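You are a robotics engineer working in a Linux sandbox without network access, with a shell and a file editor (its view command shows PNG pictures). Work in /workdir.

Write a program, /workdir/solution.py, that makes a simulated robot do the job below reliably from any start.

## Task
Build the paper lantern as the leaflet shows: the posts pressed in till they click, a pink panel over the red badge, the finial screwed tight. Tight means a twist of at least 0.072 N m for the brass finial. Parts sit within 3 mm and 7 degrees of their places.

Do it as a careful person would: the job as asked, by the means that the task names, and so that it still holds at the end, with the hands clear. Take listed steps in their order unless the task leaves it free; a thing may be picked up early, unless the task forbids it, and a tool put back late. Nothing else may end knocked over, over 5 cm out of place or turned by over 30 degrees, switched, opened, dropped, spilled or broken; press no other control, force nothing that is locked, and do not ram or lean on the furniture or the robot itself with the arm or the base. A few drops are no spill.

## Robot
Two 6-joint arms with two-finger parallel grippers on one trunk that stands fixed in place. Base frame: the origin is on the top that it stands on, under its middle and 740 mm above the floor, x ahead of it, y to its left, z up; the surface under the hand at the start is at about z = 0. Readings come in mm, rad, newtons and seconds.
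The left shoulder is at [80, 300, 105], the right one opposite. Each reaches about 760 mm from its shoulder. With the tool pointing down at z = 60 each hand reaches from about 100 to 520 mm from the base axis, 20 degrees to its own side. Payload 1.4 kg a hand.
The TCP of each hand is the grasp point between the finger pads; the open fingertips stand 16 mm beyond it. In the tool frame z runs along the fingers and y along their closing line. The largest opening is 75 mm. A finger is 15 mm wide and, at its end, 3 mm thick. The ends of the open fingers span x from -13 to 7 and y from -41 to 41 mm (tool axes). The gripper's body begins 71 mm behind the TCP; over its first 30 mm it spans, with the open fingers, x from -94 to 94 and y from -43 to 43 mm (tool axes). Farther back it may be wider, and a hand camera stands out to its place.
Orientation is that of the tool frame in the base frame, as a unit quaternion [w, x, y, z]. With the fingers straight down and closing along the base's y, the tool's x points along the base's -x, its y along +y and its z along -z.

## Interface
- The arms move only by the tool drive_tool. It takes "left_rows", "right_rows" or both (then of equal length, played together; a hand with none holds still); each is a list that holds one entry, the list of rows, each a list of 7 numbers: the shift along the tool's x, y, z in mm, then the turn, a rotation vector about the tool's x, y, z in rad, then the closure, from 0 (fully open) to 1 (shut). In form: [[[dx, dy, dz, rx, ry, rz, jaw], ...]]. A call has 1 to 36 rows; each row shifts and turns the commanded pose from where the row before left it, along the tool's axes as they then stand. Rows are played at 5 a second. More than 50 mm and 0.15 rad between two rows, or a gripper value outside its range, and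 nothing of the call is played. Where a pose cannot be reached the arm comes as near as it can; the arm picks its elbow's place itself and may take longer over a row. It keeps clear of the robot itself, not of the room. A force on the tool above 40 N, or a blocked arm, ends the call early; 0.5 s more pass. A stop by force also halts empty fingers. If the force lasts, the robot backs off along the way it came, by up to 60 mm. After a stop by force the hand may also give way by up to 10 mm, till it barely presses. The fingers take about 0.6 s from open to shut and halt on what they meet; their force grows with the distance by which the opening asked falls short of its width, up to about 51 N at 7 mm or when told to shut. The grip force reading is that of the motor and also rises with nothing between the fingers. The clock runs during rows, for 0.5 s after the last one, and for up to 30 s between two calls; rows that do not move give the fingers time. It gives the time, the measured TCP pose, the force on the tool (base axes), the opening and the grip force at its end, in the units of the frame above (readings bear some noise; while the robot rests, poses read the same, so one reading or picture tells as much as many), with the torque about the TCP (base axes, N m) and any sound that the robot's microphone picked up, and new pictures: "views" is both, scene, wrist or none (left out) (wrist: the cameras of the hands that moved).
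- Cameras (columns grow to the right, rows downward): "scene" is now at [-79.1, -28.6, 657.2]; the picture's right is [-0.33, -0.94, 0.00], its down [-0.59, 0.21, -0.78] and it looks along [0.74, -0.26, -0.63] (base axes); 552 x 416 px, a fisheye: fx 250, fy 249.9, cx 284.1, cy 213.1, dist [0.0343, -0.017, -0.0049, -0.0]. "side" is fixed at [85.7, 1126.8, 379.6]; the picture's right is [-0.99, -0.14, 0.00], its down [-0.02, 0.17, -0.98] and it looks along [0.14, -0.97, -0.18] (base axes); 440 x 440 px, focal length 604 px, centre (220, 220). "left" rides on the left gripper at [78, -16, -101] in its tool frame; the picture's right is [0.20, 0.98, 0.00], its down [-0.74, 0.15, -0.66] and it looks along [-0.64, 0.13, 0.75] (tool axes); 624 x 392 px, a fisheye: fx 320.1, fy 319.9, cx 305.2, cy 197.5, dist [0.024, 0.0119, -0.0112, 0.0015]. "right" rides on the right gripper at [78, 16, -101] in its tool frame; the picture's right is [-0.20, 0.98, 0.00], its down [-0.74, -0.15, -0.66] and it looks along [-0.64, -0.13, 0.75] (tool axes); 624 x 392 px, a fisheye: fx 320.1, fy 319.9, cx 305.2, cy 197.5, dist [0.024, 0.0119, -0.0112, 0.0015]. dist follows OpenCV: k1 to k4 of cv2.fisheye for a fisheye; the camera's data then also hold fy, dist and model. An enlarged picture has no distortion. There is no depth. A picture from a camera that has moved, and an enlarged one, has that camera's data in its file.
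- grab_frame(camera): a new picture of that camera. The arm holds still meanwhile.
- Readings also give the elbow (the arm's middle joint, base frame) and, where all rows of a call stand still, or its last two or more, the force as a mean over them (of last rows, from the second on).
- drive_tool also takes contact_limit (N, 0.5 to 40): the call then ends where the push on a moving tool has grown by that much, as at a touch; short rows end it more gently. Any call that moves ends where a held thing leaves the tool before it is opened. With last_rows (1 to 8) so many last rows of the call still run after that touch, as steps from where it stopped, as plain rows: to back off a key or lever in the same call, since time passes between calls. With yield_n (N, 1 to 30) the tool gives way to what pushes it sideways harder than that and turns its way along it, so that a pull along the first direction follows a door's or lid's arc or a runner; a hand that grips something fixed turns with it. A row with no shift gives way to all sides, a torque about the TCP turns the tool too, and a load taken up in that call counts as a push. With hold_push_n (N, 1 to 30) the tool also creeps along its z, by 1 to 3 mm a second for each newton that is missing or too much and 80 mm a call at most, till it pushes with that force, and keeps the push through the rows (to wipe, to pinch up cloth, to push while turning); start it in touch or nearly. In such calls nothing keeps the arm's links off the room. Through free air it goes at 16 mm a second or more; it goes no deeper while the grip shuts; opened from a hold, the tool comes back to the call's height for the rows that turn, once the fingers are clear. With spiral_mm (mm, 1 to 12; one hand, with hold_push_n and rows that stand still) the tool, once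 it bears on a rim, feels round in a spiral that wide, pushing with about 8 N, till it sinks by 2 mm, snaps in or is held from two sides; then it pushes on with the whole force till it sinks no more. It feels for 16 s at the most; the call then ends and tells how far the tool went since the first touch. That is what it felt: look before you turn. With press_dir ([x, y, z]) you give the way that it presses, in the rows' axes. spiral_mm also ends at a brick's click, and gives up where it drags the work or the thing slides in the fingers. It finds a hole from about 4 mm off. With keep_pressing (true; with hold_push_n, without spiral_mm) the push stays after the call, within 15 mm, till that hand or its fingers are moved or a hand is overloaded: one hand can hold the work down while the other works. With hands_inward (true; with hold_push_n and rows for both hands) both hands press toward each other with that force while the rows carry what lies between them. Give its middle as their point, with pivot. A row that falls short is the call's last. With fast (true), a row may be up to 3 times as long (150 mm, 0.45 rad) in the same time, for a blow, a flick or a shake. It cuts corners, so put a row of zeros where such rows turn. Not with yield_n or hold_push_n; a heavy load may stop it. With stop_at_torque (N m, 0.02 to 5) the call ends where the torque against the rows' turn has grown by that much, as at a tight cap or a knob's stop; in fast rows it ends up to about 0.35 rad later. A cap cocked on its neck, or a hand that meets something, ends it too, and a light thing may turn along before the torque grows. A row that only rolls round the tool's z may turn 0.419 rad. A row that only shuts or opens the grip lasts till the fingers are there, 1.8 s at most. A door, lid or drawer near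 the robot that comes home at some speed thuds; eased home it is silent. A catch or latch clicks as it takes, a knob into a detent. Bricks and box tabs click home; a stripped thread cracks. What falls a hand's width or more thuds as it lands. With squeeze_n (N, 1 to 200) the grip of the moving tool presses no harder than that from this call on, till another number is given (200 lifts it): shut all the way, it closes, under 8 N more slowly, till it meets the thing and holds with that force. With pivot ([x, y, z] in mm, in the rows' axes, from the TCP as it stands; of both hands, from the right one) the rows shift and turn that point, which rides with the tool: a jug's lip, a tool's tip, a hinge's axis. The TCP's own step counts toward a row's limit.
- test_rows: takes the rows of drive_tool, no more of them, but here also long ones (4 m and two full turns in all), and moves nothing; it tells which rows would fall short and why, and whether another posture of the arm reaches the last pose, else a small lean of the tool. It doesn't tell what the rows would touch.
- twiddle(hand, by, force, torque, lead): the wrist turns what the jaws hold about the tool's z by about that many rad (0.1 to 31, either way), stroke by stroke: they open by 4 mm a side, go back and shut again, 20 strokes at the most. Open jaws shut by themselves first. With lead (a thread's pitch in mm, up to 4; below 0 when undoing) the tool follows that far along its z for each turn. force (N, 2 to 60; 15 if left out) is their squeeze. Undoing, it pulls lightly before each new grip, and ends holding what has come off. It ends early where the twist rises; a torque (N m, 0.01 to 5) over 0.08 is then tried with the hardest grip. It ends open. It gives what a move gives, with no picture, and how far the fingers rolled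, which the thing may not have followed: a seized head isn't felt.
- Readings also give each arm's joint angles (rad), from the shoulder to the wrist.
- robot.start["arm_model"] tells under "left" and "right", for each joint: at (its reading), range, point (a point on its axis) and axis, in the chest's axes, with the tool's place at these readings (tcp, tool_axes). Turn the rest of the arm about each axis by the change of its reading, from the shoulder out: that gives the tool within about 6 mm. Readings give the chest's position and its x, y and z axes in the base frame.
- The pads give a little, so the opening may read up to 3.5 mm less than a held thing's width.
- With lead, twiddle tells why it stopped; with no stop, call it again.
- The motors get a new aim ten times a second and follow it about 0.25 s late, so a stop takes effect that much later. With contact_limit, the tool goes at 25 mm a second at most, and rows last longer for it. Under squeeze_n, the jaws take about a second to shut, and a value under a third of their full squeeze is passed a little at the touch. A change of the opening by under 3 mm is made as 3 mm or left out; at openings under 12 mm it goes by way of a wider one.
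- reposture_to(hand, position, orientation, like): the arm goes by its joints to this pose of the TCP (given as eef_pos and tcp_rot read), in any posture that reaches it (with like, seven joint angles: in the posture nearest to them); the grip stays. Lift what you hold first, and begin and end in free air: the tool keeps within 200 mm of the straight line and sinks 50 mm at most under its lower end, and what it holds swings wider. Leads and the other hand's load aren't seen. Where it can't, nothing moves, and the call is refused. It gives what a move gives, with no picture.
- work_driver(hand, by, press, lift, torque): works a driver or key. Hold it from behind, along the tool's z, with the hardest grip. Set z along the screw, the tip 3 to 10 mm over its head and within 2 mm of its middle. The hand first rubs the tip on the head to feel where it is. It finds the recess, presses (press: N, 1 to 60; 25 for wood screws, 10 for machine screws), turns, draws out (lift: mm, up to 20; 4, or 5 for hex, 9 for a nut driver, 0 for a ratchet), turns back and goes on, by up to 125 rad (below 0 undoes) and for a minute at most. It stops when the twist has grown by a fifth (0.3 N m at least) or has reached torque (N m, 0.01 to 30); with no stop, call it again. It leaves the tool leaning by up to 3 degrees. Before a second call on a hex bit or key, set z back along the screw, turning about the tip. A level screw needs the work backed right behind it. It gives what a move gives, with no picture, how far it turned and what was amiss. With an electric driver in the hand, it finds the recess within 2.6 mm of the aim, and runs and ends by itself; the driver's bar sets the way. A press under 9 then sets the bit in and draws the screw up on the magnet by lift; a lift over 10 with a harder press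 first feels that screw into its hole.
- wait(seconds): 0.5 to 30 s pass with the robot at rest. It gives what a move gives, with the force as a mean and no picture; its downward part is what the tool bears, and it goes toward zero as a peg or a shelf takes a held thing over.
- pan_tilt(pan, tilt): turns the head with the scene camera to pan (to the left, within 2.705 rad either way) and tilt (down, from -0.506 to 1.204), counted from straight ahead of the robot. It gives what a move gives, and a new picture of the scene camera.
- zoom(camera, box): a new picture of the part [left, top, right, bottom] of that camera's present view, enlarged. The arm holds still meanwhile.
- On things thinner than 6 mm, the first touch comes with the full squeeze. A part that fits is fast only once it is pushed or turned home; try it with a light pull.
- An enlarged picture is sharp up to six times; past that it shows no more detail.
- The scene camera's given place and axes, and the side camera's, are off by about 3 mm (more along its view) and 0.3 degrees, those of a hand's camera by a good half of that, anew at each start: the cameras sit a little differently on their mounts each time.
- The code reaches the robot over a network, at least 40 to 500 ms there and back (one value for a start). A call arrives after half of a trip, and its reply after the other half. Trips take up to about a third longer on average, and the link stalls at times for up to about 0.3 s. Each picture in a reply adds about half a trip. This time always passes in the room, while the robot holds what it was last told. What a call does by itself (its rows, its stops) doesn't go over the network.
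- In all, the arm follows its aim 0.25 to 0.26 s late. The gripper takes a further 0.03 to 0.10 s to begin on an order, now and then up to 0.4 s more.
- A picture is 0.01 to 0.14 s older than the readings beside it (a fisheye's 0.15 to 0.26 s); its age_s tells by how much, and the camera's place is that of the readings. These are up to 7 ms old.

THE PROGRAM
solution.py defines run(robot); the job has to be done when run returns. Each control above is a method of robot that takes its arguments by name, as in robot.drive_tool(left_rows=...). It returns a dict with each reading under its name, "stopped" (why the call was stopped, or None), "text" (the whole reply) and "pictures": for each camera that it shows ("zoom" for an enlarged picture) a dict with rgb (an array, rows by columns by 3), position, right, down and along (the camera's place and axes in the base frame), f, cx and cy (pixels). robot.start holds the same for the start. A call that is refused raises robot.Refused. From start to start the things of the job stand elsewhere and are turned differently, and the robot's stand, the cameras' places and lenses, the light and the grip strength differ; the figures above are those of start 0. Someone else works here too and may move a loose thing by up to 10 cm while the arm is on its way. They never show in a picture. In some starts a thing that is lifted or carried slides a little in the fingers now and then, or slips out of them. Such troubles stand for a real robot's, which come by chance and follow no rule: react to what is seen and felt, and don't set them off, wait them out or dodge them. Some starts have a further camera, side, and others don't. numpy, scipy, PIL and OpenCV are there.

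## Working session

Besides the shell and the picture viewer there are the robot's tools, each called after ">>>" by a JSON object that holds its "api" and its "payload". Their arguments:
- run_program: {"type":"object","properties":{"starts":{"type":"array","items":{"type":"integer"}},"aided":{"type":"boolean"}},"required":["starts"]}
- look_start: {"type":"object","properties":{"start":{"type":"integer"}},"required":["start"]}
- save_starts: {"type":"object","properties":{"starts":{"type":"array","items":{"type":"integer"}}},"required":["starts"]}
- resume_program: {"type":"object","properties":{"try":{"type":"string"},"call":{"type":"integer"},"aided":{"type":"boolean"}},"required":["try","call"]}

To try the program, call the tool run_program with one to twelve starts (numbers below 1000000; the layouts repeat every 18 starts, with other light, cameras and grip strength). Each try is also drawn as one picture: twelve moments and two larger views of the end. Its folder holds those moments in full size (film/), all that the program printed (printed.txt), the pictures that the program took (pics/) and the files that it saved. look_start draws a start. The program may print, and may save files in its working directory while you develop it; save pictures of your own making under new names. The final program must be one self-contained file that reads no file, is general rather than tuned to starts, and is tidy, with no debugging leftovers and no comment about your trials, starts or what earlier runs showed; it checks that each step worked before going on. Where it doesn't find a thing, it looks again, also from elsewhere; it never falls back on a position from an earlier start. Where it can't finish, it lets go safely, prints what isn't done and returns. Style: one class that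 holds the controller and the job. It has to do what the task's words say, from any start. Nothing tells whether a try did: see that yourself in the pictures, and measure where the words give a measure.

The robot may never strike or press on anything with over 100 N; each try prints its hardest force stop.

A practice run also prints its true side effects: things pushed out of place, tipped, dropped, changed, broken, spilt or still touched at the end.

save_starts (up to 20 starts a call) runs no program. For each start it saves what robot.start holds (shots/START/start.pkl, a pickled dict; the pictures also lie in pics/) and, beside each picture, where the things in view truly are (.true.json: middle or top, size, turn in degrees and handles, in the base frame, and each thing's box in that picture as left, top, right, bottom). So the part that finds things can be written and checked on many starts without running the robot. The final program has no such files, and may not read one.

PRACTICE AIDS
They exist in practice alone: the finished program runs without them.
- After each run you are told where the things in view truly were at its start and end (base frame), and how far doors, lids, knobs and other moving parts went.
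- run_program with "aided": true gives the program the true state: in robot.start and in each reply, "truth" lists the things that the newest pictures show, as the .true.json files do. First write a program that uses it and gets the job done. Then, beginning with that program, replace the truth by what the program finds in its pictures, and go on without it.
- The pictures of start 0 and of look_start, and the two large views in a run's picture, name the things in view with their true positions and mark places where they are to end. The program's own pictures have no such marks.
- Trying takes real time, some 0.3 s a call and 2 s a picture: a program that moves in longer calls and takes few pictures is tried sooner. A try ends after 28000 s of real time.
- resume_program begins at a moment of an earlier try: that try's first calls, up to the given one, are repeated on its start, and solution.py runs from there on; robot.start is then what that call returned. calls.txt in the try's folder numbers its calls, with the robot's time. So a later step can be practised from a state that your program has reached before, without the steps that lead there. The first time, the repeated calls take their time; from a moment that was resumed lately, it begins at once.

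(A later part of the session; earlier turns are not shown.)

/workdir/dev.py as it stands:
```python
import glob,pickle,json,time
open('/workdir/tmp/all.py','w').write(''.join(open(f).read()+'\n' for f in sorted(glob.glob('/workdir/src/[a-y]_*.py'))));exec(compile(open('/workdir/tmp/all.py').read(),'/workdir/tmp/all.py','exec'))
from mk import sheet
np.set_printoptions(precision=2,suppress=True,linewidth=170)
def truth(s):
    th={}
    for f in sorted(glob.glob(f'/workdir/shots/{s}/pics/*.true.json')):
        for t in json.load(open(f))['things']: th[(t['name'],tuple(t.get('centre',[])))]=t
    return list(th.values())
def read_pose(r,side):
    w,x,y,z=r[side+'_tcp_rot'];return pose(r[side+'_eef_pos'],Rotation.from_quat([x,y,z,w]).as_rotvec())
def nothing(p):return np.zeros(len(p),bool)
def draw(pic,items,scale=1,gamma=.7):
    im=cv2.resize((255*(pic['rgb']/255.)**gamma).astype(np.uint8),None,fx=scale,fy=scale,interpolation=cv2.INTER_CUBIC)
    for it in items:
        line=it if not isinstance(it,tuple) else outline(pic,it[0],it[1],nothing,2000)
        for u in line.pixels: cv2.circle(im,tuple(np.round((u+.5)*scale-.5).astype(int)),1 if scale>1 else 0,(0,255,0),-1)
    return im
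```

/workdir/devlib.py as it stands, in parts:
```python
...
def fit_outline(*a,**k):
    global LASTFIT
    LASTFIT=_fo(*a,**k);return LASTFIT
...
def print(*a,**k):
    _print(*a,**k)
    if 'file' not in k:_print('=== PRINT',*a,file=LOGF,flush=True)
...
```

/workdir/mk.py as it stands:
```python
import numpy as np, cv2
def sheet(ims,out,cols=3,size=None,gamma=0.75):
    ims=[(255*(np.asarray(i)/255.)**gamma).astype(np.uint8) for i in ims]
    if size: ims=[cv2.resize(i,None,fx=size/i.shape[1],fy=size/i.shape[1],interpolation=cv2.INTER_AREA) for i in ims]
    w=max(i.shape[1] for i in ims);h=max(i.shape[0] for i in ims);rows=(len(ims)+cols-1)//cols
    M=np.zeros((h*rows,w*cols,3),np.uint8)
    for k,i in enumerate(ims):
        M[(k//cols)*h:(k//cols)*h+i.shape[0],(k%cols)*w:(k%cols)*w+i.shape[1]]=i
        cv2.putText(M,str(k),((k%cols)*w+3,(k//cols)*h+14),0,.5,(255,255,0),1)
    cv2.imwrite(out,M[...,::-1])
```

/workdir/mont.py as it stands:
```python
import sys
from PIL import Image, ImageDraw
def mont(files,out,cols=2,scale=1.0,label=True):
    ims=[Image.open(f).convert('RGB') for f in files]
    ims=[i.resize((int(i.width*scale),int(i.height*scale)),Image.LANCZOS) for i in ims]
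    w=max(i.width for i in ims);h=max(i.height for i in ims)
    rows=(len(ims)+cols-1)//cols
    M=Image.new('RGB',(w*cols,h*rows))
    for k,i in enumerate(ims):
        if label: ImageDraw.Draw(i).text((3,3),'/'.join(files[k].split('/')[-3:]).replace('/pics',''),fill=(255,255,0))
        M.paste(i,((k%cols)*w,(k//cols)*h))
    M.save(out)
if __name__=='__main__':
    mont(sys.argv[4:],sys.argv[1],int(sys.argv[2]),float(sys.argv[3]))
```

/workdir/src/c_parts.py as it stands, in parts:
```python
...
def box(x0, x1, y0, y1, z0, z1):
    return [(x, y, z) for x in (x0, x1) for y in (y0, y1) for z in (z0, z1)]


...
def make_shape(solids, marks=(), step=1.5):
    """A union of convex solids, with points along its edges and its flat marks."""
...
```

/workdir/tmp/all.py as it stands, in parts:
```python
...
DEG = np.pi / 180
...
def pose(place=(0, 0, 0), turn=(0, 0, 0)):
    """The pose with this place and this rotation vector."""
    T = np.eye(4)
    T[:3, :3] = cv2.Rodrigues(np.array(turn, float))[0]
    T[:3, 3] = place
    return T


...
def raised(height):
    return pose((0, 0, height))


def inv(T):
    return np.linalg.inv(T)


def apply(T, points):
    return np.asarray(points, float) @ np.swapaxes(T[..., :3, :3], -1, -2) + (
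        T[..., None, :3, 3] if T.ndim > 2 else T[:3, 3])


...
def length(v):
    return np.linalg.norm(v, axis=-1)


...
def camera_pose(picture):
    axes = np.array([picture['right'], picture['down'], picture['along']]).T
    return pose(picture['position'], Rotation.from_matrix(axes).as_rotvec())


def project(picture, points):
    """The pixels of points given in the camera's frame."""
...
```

View /workdir/tmp/m.png

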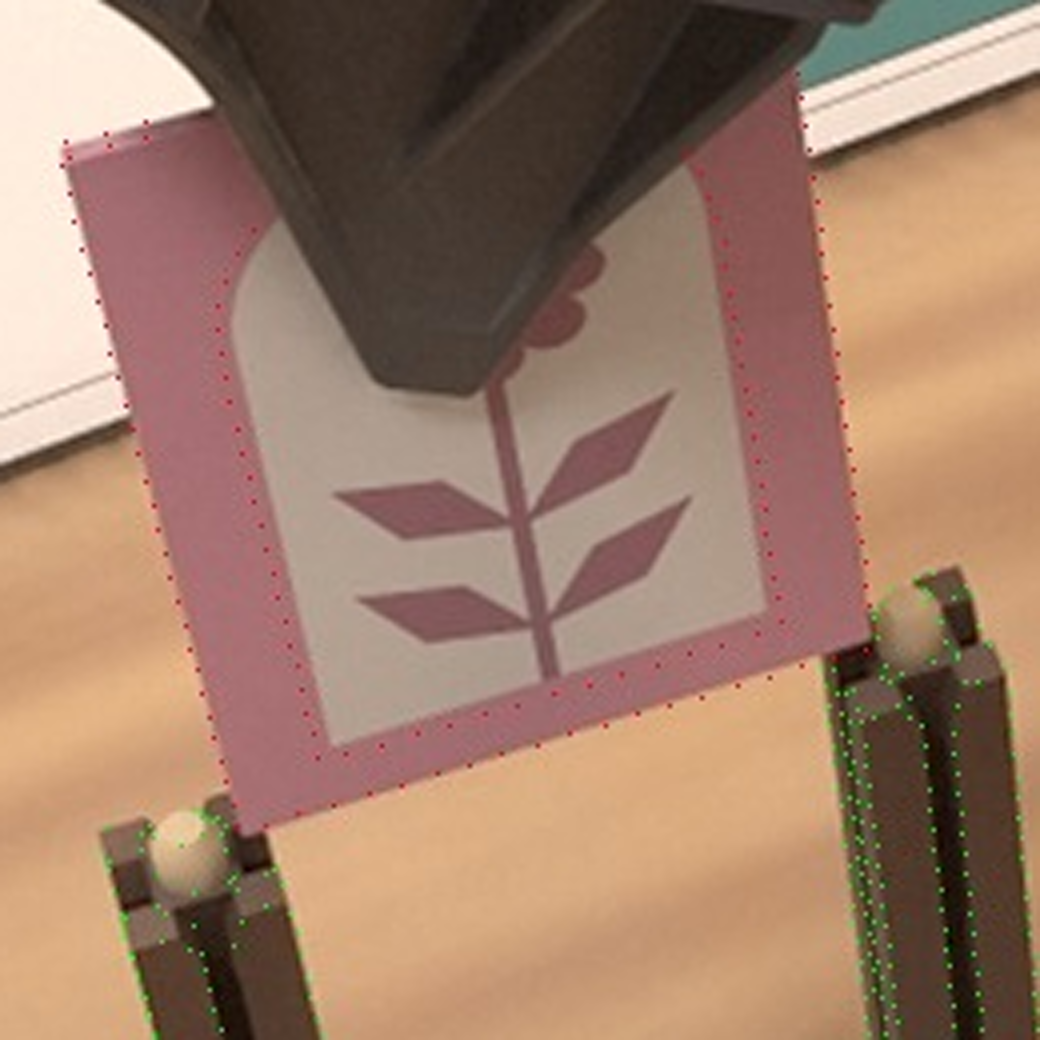

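```bash
cd /workdir; grep -nE "^(21[0-9]|22[0-9]|23[0-2])\b" runs/023_start0/calls.txt | head -30; ls runs/023_start0/pics | grep -E "^(21|22|23|24)" | tr '\n' ' '; cat runs/023_start0/pics/$(ls runs/023_start0/pics | grep -E "^2[34].*zoom.json" | head -1)
```

```text
210:210 451.0 s drive_tool
211:211 453.4 s drive_tool
212:212 455.9 s drive_tool
213:213 456.3 s grab_frame
214:214 459.7 s drive_tool
215:215 467.9 s drive_tool
216:216 476.9 s drive_tool
217:217 479.0 s drive_tool
218:218 479.5 s grab_frame
219:219 482.4 s drive_tool
220:220 483.0 s grab_frame
221:221 484.7 s drive_tool
222:222 486.0 s drive_tool
223:223 487.3 s drive_tool
224:224 488.8 s drive_tool
225:225 490.1 s drive_tool
226:226 492.6 s drive_tool
227:227 495.2 s drive_tool
228:228 498.9 s drive_tool
229:229 500.8 s drive_tool
230:230 501.4 s grab_frame
231:231 502.0 s zoom
232:232 505.2 s drive_tool
210_left.json 210_left.png 213_left.json 213_left.png 216_left.json 216_left.png 218_left.json 218_left.png 225_left.json 225_left.png 226_zoom.json 226_zoom.png 232_left.json 232_left.png 233_zoom.json 233_zoom.png 244_left.json 244_left.png {"position": [-87.3, -40.2, 651.3], "right": [-0.4837, -0.8753, 0.0], "down": [-0.5937, 0.328, -0.7348], "along": [0.6432, -0.3554, -0.6783], "f": 1222.4, "cx": 521.2, "cy": -201.8, "age_s": 0.218}
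```

```bash
cd /workdir; cat > t15.py <<'EOF'
exec(open('dev.py').read())
def pics_by_call(run):
    L=pickle.load(open(f'runs/{run}/log.pkl','rb'))
    files=sorted(f for f in glob.glob(f'runs/{run}/pics/*.png') if not f.split('/')[-1].startswith('000'))
    calls=[(n,name) for n,name,k,r in L if name in('zoom','grab_frame','pan_tilt')]
    assert len(files)==len(calls),(len(files),len(calls))
    return {n:f for (n,_),f in zip(calls,files)}
def load(f):
    p=json.load(open(f[:-4]+'.json'));p['rgb']=cv2.imread(f)[...,::-1].copy();return p
if __name__=='__main__':
    S=make_shape([box(-37.5,37.5,-1,1,0,110)],step=2)
    outs=[]
    for run,call,mid,yaw in [('023_start0',231,(309,-141,200),-97),('023_start0',239,(314,-141,198),-95),('022_start3',263,(304,169,203),179),('022_start3',290,(309,256,202),179)]:
        p=load(pics_by_call(run)[call]);C=camera_pose(p)
        W=pose(mid,(0,0,yaw*DEG))@raised(-55)
        hid=lambda P:apply(inv(W)@C,P)[:,2]>92
        f=fit_outline(p,S,inv(C)@W,np.diag([4,4,4,.02,.02,.02])**2,hid,12)
        side=np.sign(inv(f.T)[1,3])
        g=np.stack(np.meshgrid(np.arange(-40,40,.125),[side],np.arange(112,-2,-.125)),-1)[0].transpose(1,0,2)
        uv=project(p,apply(f.T,g)).astype(np.float32)
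        im=cv2.remap(p['rgb'],uv[...,0],uv[...,1],cv2.INTER_CUBIC);outs.append(im)
        gr=cv2.GaussianBlur(im.astype(np.float32),(0,0),2)
        row=gr[int((112-18)*8):int((112-13)*8)].mean(0);d=length(np.diff(row,axis=0))
        pk=lambda d,a,b:a+d[a:b].argmax()+.5
        print(run,call,'score %.2f'%f.score,'x edges',[pk(d,a,b)/8-40 for a,b in((0,50),(80,160),(480,560),(590,639))])
        col=gr[:,int(18*8):int(22*8)].mean(1);d=length(np.diff(col,axis=0))
        print('   z edges',[112-pk(d,a,b)/8 for a,b in((870,911),(760,860))])
    cv2.imwrite('tmp/m.png',cv2.resize(np.hstack(outs),None,fx=.6,fy=.6)[...,::-1])
EOF
python t15.py
```

```text
023_start0 231 score 0.97 x edges [np.float64(-37.5625), np.float64(-25.6875), np.float64(25.6875), np.float64(37.5625)]
   z edges [np.float64(0.0625), np.float64(10.6875)]
023_start0 239 score 0.97 x edges [np.float64(-37.6875), np.float64(-25.6875), np.float64(25.5625), np.float64(37.4375)]
   z edges [np.float64(0.0625), np.float64(10.6875)]
022_start3 263 score 0.79 x edges [np.float64(-37.3125), np.float64(-26.3125), np.float64(25.4375), np.float64(36.8125)]
   z edges [np.float64(-0.0625), np.float64(10.4375)]
022_start3 290 score 0.93 x edges [np.float64(-37.6875), np.float64(-26.0625), np.float64(25.5625), np.float64(37.1875)]
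   z edges [np.float64(-0.3125), np.float64(10.3125)]
```

View /workdir/tmp/m.png

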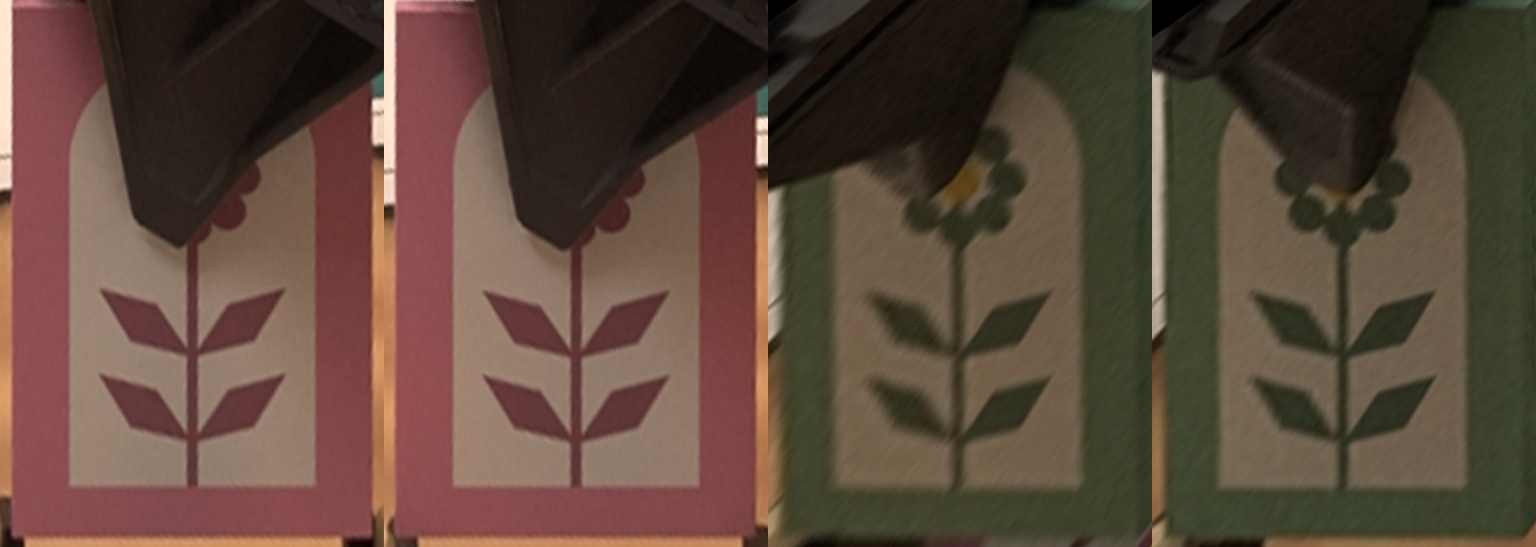

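```bash
cd /workdir; awk '/=== pick green panel 4/{p=1} p{print}' runs/023_start4/log.txt | grep -E "===|lined|lower|sighted|panel|truth" | cut -c1-130 | head -44; echo; awk '/=== pick green panel 3/{p=1} p{print}' runs/023_start2/log.txt | grep -E "===|lined|lower|sighted|panel|truth" | cut -c1-130 | head -40
```

```text
#283 t544 === pick green panel 4 right tilt 40 z 95
   #285 t549 see right camera green panel 4 True sc 0.86 sh 498 su 1 d 0.0 0.2 0.2 | -2.3 -0.1 0.1 cpu 0.09
   #288 t553 see right camera green panel 4 True sc 0.69 sh 693 su 0 d 0.3 -0.4 0.3 | -0.1 0.0 0.0 cpu 0.11
#293 t562 === place green panel 4
   #297 t568 see right camera green panel 4 True sc 0.73 sh 618 su 1 d 0.7 -0.4 0.2 | -0.1 -0.7 -0.0 cpu 0.19
   #297 t568 see scene green panel 4 False sc 0.53 sh 880 su 2 d 0.0 0.0 0.0 | -0.0 -0.0 -0.0 cpu 0.21
#297 t568    sighted True rel 4.8 0.7 118.3 | 0.1 -1.2 -0.4
   truth green panel 4 [281.0, -213.0, 206.0] -173.0 0 est 284.6 -209.3 199.3 -172.9 1.1
#302 t579    lined [0. 0.] rel 0.1 0.8 117.0 | 0.0 -0.0 0.1
#303 t581    lower (101,) rel -2.5 0.6 109.5 | -0.6 1.7 -0.3
#304 t583    lower (118,) rel -3.2 -0.5 117.7 | -0.1 0.4 0.1
   #306 t583 see right camera green panel 4 True sc 0.70 sh 616 su 0 d 0.2 0.1 0.1 | 0.1 -0.2 0.0 cpu 0.19
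   #306 t583 see scene green panel 4 False sc 0.53 sh 864 su 1 d 0.0 0.0 0.0 | 0.0 -0.0 0.0 cpu 0.22
#306 t583    sighted True rel -3.2 -0.9 118.0 | -0.2 0.4 0.1
   truth green panel 4 [287.0, -210.0, 206.0] -172.0 2 est 290.9 -207.1 199.0 -172.4 0.5
#307 t586    lined [0. 0.] rel -0.7 0.7 116.3 | 0.2 0.0 -0.3
#308 t589    lower (101,) rel -5.3 -0.2 110.1 | -0.3 1.7 0.2
#309 t590    lower (118,) rel -3.8 -2.7 119.2 | -0.3 0.3 0.0
   #311 t590 see right camera green panel 4 True sc 0.73 sh 616 su 0 d 0.4 -0.0 0.1 | -0.0 -0.2 -0.0 cpu 0.20
   #311 t590 see scene green panel 4 False sc 0.54 sh 864 su 1 d 0.0 -0.0 0.0 | -0.0 0.0 -0.0 cpu 0.23
#311 t590    sighted True rel -3.7 -2.7 118.9 | -0.3 0.3 -0.0
   truth green panel 4 [287.0, -208.0, 207.0] -172.0 2 est 291.3 -205.3 199.9 -172.5 0.5
#314 t598    lined [1.3 0. ] rel 2.3 -0.2 115.7 | 0.1 -0.2 0.1
#315 t600    lower (101,) rel 0.9 -0.4 104.0 | -0.2 0.2 0.0
#316 t602    lower (np.float64(70.32435591639069),) rel -17.4 -1.4 96.5 | -0.9 5.8 -0.5
=== PRINT the green panel 4 sticks
#316 t602 === place green panel 4
   #320 t606 see right camera green panel 4 True sc 0.72 sh 618 su 0 d 0.4 -0.0 0.0 | -0.0 -0.1 0.0 cpu 0.20
   #320 t606 see scene green panel 4 False sc 0.53 sh 871 su 1 d 0.0 0.0 0.0 | 0.0 0.0 -0.0 cpu 0.23
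#320 t606    sighted True rel -0.1 -1.8 121.0 | -0.0 -0.0 -0.2
   truth green panel 4 [284.0, -209.0, 209.0] -172.0 1 est 288.1 -206.4 202.0 -172.7 0.1
#325 t617    lined [0. 0.] rel 0.2 -0.1 116.9 | -0.1 -0.3 -0.5
#326 t620    lower (101,) rel -0.4 0.1 106.2 | -0.3 0.8 -0.3
#327 t621    lower (118,) rel -3.4 -0.8 118.0 | -0.0 0.5 0.1
   #329 t621 see right camera green panel 4 True sc 0.72 sh 617 su 0 d 0.5 -0.0 0.1 | 0.0 -0.3 -0.0 cpu 0.20
   #329 t621 see scene green panel 4 False sc 0.54 sh 858 su 1 d -0.0 0.0 0.0 | -0.0 0.0 -0.0 cpu 0.22
#329 t621    sighted True rel -3.1 -1.1 118.0 | -0.1 0.3 0.2
   truth green panel 4 [287.0, -210.0, 206.0] -172.0 2 est 290.9 -206.8 199.1 -172.4 0.4
#331 t627    lined [0. 0.] rel 0.4 -0.6 116.6 | -0.2 0.1 0.4
#332 t629    lower (101,) rel 0.5 -1.2 106.4 | -0.5 0.7 0.0
#333 t631    lower (118,) rel -3.0 -1.3 117.5 | -0.1 0.5 0.1
   #335 t631 see right camera green panel 4 True sc 0.73 sh 619 su 0 d 0.5 -0.0 0.1 | -0.0 -0.3 -0.0 cpu 0.19
   #335 t631 see scene green panel 4 False sc 0.52 sh 852 su 2 d 0.0 0.0 0.0 | 0.0 -0.0 -0.0 cpu 0.22
#335 t631    sighted True rel -2.6 -1.4 117.5 | -0.2 0.3 0.1

#264 t468 === pick green panel 3 right tilt 48 z 95
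   #267 t478 see right camera green panel 3 True sc 0.71 sh 483 su 1 d 0.5 -1.0 -0.7 | -1.7 0.1 -0.1 cpu 0.15
   #270 t482 see right camera green panel 3 True sc 0.60 sh 699 su 1 d 0.6 -0.2 -0.1 | -0.3 0.2 0.0 cpu 0.13
#276 t490 === place green panel 3
   #280 t496 see right camera green panel 3 True sc 0.77 sh 634 su 1 d 2.1 -0.6 0.7 | -0.2 -1.2 -0.4 cpu 0.19
   #280 t496 see scene green panel 3 None sc 0.68 sh 42 su 0 d 0.0 0.0 0.0 | -0.0 -0.0 0.0 cpu 0.11
#280 t496    sighted True rel 3.5 -0.3 121.0 | 0.2 -1.4 -0.3
   truth green panel 3 [267.0, -56.0, 203.0] -178.0 0 est 267.4 -55.4 201.8 -179.2 1.4
#285 t507    lined [0. 0.] rel 1.1 -1.4 117.4 | -0.3 -0.1 0.6
#286 t509    lower (101,) rel -0.2 -2.1 110.2 | -1.4 0.4 -0.2
#287 t510    lower (118,) rel 0.9 0.7 113.3 | 0.8 -0.6 0.1
   #289 t510 see right camera green panel 3 True sc 0.78 sh 635 su 0 d -0.7 0.1 0.2 | 0.1 0.7 -0.0 cpu 0.18
#289 t510    sighted True rel 0.7 0.7 113.5 | 1.0 0.0 0.1
   truth green panel 3 [268.0, -56.0, 195.0] -178.0 1 est 268.9 -55.6 194.2 -178.7 1.0
#294 t521    lined [0. 0.] rel 0.0 1.1 117.7 | -0.1 0.0 -0.0
#295 t523    lower (101,) rel -0.2 0.4 110.0 | -0.6 1.0 -0.2
#296 t524    lower (118,) rel 0.6 -0.6 113.8 | 0.7 -0.4 0.4
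   #298 t524 see right camera green panel 3 True sc 0.78 sh 636 su 0 d 0.8 -0.1 0.1 | 0.0 -0.2 -0.1 cpu 0.17
#298 t524    sighted True rel 1.8 -0.3 113.2 | 0.9 -0.7 0.2
   truth green panel 3 [268.0, -56.0, 195.0] -178.0 1 est 268.5 -54.7 194.0 -178.6 1.1
#303 t535    lined [1.3 0. ] rel -0.8 -1.3 118.3 | -0.6 0.6 -0.3
#304 t537    lower (101,) rel -3.5 -1.6 116.6 | -1.9 1.8 -0.2
#305 t538    lower (118,) rel -2.0 -1.0 118.2 | -0.3 0.6 -0.5
   #307 t538 see right camera green panel 3 True sc 0.80 sh 630 su 0 d 0.5 -0.0 0.0 | 0.0 -0.0 -0.0 cpu 0.17
   #307 t538 see scene green panel 3 None sc 0.74 sh 47 su 0 d 0.0 0.0 0.0 | 0.0 0.0 -0.0 cpu 0.11
#307 t538    sighted True rel -1.1 -0.7 117.8 | -0.3 0.5 -0.6
   truth green panel 3 [271.0, -57.0, 199.0] -179.0 1 est 270.3 -55.4 198.6 -179.5 0.6
#312 t548    lined [-1.3  0. ] rel -2.4 -1.1 118.4 | -0.2 0.3 -0.1
#313 t550    lower (101,) rel -7.4 -2.1 116.0 | -2.0 2.1 0.0
#314 t551    lower (118,) rel -4.9 -1.3 117.7 | 0.3 0.8 -0.1
   #316 t551 see right camera green panel 3 True sc 0.80 sh 622 su 0 d 0.8 -0.0 -0.1 | 0.0 -0.2 -0.1 cpu 0.18
   #316 t551 see scene green panel 3 None sc 0.40 sh 40 su 0 d -0.0 0.0 0.0 | 0.0 0.0 0.0 cpu 0.06
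#316 t551    sighted True rel -3.8 -0.8 116.9 | 0.4 0.5 -0.2
   truth green panel 3 [274.0, -56.0, 199.0] -178.0 2 est 273.0 -54.5 197.7 -179.1 0.7
#321 t562    lined [0.  1.3] rel -1.0 0.6 117.8 | -0.3 0.1 -0.1
#322 t564    lower (101,) rel -4.8 -0.3 115.2 | -2.0 2.0 -0.4
#323 t565    lower (118,) rel -1.4 1.1 117.0 | -0.0 0.5 0.2
   #325 t565 see right camera green panel 3 True sc 0.80 sh 631 su 0 d 0.2 -0.1 0.1 | 0.0 0.2 -0.0 cpu 0.18
   #325 t565 see scene green panel 3 None sc 0.41 sh 51 su 0 d 0.0 0.0 0.0 | -0.0 -0.0 -0.0 cpu 0.11
#325 t565    sighted True rel -0.9 1.1 116.3 | 0.0 0.6 0.1
```

```bash
cd /workdir; grep -E "truth" runs/023_start4/log.txt | cut -c1-130 | head -24; python mont.py tmp/m.png 2 1.1 runs/023_start4/fit_297s.jpg runs/023_start4/fit_297r.jpg runs/023_start2/fit_280s.jpg runs/023_start2/fit_280r.jpg
```

```text
   truth light [349.0, -667.0, 24.0] -109.0 0 est 357.8 -665.5 26.4 135.3 15.8
   truth light [275.0, -168.0, 57.0] -56.0 2 est 279.2 -163.5 56.5 52.6 1.6
   truth light [277.0, -167.0, 38.0] -55.0 0 est 279.9 -162.8 37.4 52.8 0.2
   truth post 1 [309.0, -121.0, 99.0] -172.0 1 est 315.5 -118.5 98.4 -82.2 0.7
   truth post 1 [314.0, -118.0, 97.0] -173.0 1 est 321.1 -115.7 95.7 -82.3 0.5
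   truth post 1 [314.0, -120.0, 81.0] -173.0 0 est 320.0 -117.1 80.7 -82.5 0.3
   truth post 2 [229.0, -131.0, 98.0] -172.0 0 est 235.2 -128.7 98.3 -82.5 0.6
   truth post 2 [229.0, -131.0, 81.0] -172.0 0 est 234.6 -128.1 80.7 -82.5 0.2
   truth post 3 [236.0, -219.0, 95.0] -172.0 1 est 242.2 -217.1 95.3 -82.3 0.6
   truth post 3 [240.0, -217.0, 81.0] -172.0 0 est 246.2 -213.7 80.2 -82.6 0.2
   truth post 4 [323.0, -204.0, 98.0] -83.0 0 est 329.7 -201.7 97.4 7.4 0.6
   truth post 4 [325.0, -205.0, 81.0] -83.0 0 est 331.2 -202.9 80.3 7.0 0.2
   truth pink panel 1 [236.0, -175.0, 208.0] -83.0 1 est 241.2 -172.7 207.8 -82.5 0.5
   truth pink panel 1 [234.0, -175.0, 81.0] -83.0 0 est 239.8 -171.1 80.9 -82.5 0.1
   truth pink panel 2 [311.0, -165.0, 198.0] -82.0 10 est 317.1 -163.1 198.3 -82.1 9.8
   truth pink panel 2 [312.0, -169.0, 197.0] -82.0 9 est 317.9 -167.0 196.5 -82.3 9.1
   truth pink panel 2 [319.0, -162.0, 81.0] -83.0 0 est 325.3 -159.9 81.1 -82.5 0.1
   truth green panel 3 [272.0, -125.0, 201.0] -173.0 1 est 277.1 -122.4 201.2 -172.7 0.3
   truth green panel 3 [273.0, -124.0, 200.0] -173.0 1 est 278.3 -121.5 199.7 -172.9 1.1
   truth green panel 3 [272.0, -126.0, 81.0] -173.0 0 est 277.2 -123.2 81.3 -172.4 0.1
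   truth green panel 4 [281.0, -213.0, 206.0] -173.0 0 est 284.6 -209.3 199.3 -172.9 1.1
   truth green panel 4 [287.0, -210.0, 206.0] -172.0 2 est 290.9 -207.1 199.0 -172.4 0.5
   truth green panel 4 [287.0, -208.0, 207.0] -172.0 2 est 291.3 -205.3 199.9 -172.5 0.5
   truth green panel 4 [284.0, -209.0, 209.0] -172.0 1 est 288.1 -206.4 202.0 -172.7 0.1
```

View /workdir/tmp/m.png

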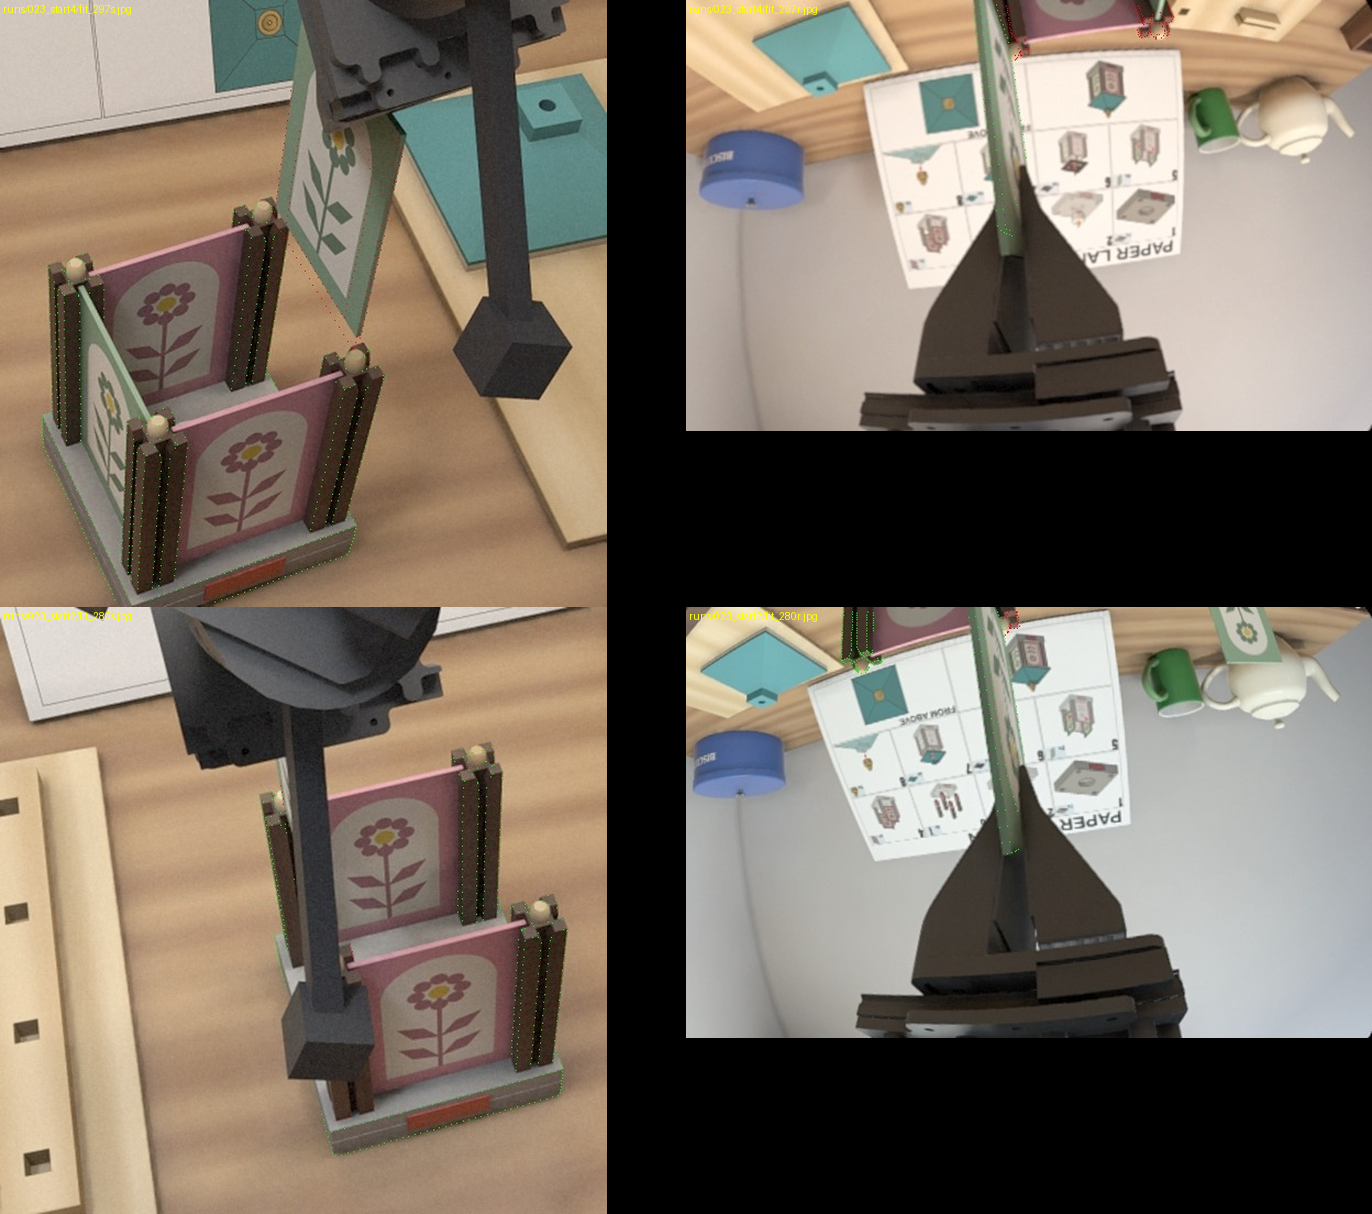

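```bash
cd /workdir; awk '/=== pick green panel 4/{p=1} /#297/{exit} p{print}' runs/023_start4/log.txt | cut -c1-230;  python - <<'EOF'
import pickle
L=pickle.load(open('/workdir/runs/023_start4/log.pkl','rb'))
for n,name,k,r in L[287:296]:
    print(n,name,r.get('right_width'),r.get('right_grasp_force'),r.get('right_contact_force'),[(t['centre'],t['tilt']) for t in r.get('truth',[]) if 'panel' in t['name']])
EOF
python mont.py tmp/m.png 2 1.1 runs/023_start4/fit_288r.jpg runs/023_start4/fit_297r.jpg
```

```text
#283 t544 === pick green panel 4 right tilt 40 z 95
   #284 t549 r move 17 at 443.4 63.9 143.8 qerr -2.3 -21.0 28.9 -20.6 3.0 5.3 way [-1  1 -1 -1 -1 -1] trim -1.5 -0.9 -5.3 -1.7 0.3 0.5 off -0.2 -2.0 2.2 F -10.5 -5.7 -4.0 w 23.7
   #285 t549 see right camera green panel 4 True sc 0.86 sh 498 su 1 d 0.0 0.2 0.2 | -2.3 -0.1 0.1 cpu 0.09
   #286 t551 r move 1 at 449.2 65.9 144.2 qerr 0.8 -13.1 15.6 -15.2 -0.1 -5.0 way [-1  1 -1  1 -1 -1] trim -0.4 9.6 -19.8 8.6 -1.2 -2.2 off 0.1 0.4 2.6 F -8.4 -4.9 -2.5 w 23.7
   #287 t553 r move 7 at 449.9 98.9 104.5 qerr 1.9 -5.5 7.6 -8.9 -2.9 3.0 way [ 1  1 -1 -1  1  1] trim -0.4 9.6 -19.8 8.6 -1.2 -2.2 off -0.9 1.4 1.2 F -5.3 -5.2 -1.4 w 23.7
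   #288 t553 see right camera green panel 4 True sc 0.69 sh 693 su 0 d 0.3 -0.4 0.3 | -0.1 0.0 0.0 cpu 0.11
   #289 t555 r move 1 at 451.4 98.4 106.0 qerr 2.4 1.0 -10.8 3.1 5.1 -2.4 way [-1  1 -1  1  1 -1] trim -1.4 12.4 -23.6 13.1 0.3 -3.6 off 0.8 1.3 2.6 F -5.8 -3.6 -2.2 w 23.7
   #290 t556 r move 1 at 451.1 98.6 105.6 qerr 2.0 3.4 -13.1 4.4 2.6 3.9 way [-1 -1  1 -1 -1  1] trim -2.6 11.8 -18.2 11.5 -2.3 -2.5 off 0.5 1.5 2.1 F 1.7 1.5 1.8 w 23.7
   #291 t557 r move 1 at 451.2 98.0 104.5 qerr 1.2 6.0 -14.8 8.7 1.9 -3.5 way [-1 -1  1 -1 -1 -1] trim -3.6 10.2 -11.7 9.3 -3.6 -4.4 off 0.6 0.8 1.0 F 2.9 3.1 1.6 w 23.7
   #293 t562 r move 7 at 451.3 95.8 129.5 qerr -1.4 -13.9 31.8 -23.5 -1.9 -3.7 way [-1  1 -1  1 -1 -1] trim -3.6 10.2 -11.7 9.3 -3.6 -4.4 off 0.3 -0.5 -1.2 F -7.8 -3.6 -2.4 w 1.7
#293 t562 === place green panel 4
   #294 t565 r move 11 at 390.7 -98.9 309.8 qerr -1.4 2.9 12.0 0.7 -4.6 -4.0 way [-1 -1  1  1  1  1] trim -2.1 6.1 -7.0 5.6 -2.1 -2.6 off -0.1 -0.0 -5.0 F -1.2 -1.2 -2.1 w 1.7
   #295 t568 r move 9 at 286.7 -209.3 240.2 qerr 4.2 -3.7 7.6 10.5 6.1 9.2 way [-1 -1  1 -1  1  1] trim -1.3 3.7 -4.2 3.3 -1.3 -1.6 off -3.1 -1.3 -2.8 F 3.0 0.6 3.6 w 1.7
288 grab_frame None None None []
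289 drive_tool 23.7 0.0 [-5.8, -3.6, -2.2] []
290 drive_tool 23.7 0.0 [1.7, 1.5, 1.8] []
291 drive_tool 23.7 0.0 [2.9, 3.1, 1.6] []
292 drive_tool 1.7 31.0 [-0.6, -0.2, 0.0] []
293 drive_tool 1.7 31.4 [-7.8, -3.6, -2.4] []
294 drive_tool 1.7 31.7 [-1.2, -1.2, -2.1] []
295 drive_tool 1.7 31.2 [3.0, 0.6, 3.6] []
296 grab_frame None None None []
```

View /workdir/tmp/m.png

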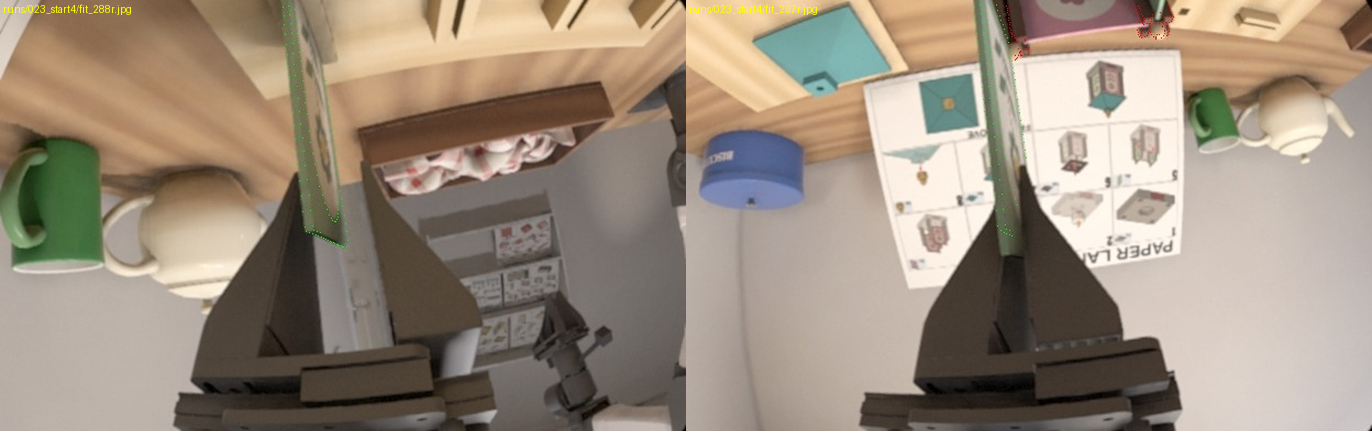

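```bash
cd /workdir; cat > t16.py <<'EOF'
exec(open('t15.py').read().split("if __name__")[0])
S=make_shape([box(-37.5,37.5,-1,1,0,110)],step=2)
def panel(a=25.7,z=79,h=20.4,b=10.6):
    arch=[(a*np.cos(t),z+h*np.sin(t)) for t in np.linspace(0,np.pi,13)]+[(-a,b),(a,b)]
    leaves=[[(s*x,zz-d) for x,zz in((19.2,51.8),(7.3,48.7),(1.1,38.5),(13.5,41.4))] for s in(-1,1) for d in(0,17.7)]
    return make_shape([box(-37.5,37.5,-1,1,0,110)],[([(x,s,zz) for x,zz in m],(0,s,0)) for s in(-1,1) for m in [arch]+leaves],step=2)
outs=[]
for run,call,mid,yaw,lo in [('023_start2',280,(227,-98,81),-89,0),('023_start4',297,(234,-175,81),-83,0),('023_start0',231,(309,-141,200),-97,1)]:
    p=load(pics_by_call(run)[call]);C=camera_pose(p)
    W=pose(mid,(0,0,yaw*DEG))@raised(-55)
    hid=(lambda P:apply(inv(W)@C,P)[:,2]>80) if lo else (lambda P:abs(apply(inv(W)@C,P)[:,0])>32)
    f=fit_outline(p,panel(),inv(C)@W,np.diag([4,4,4,.01,.01,.02])**2,hid,12);print(f.score)
    side=np.sign(inv(f.T)[1,3])
    g=np.stack(np.meshgrid(np.arange(-40,40,.125),[side],np.arange(112,-2,-.125)),-1)[0].transpose(1,0,2)
    uv=project(p,apply(f.T,g)).astype(np.float32)
    im=(255*(cv2.remap(p['rgb'],uv[...,0],uv[...,1],cv2.INTER_CUBIC)/255)**.7).astype(np.uint8)
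    for x,y,z in panel().points:cv2.circle(im,(int((x+40)*8),int((112-z)*8)),2,(0,255,0),-1)
    outs.append(im)
cv2.imwrite('tmp/m.png',cv2.resize(np.hstack(outs),None,fx=.75,fy=.75)[...,::-1])
EOF
python t16.py
```

```text
0.3635175756673994
0.7419563534045146
0.9271913068766836
```

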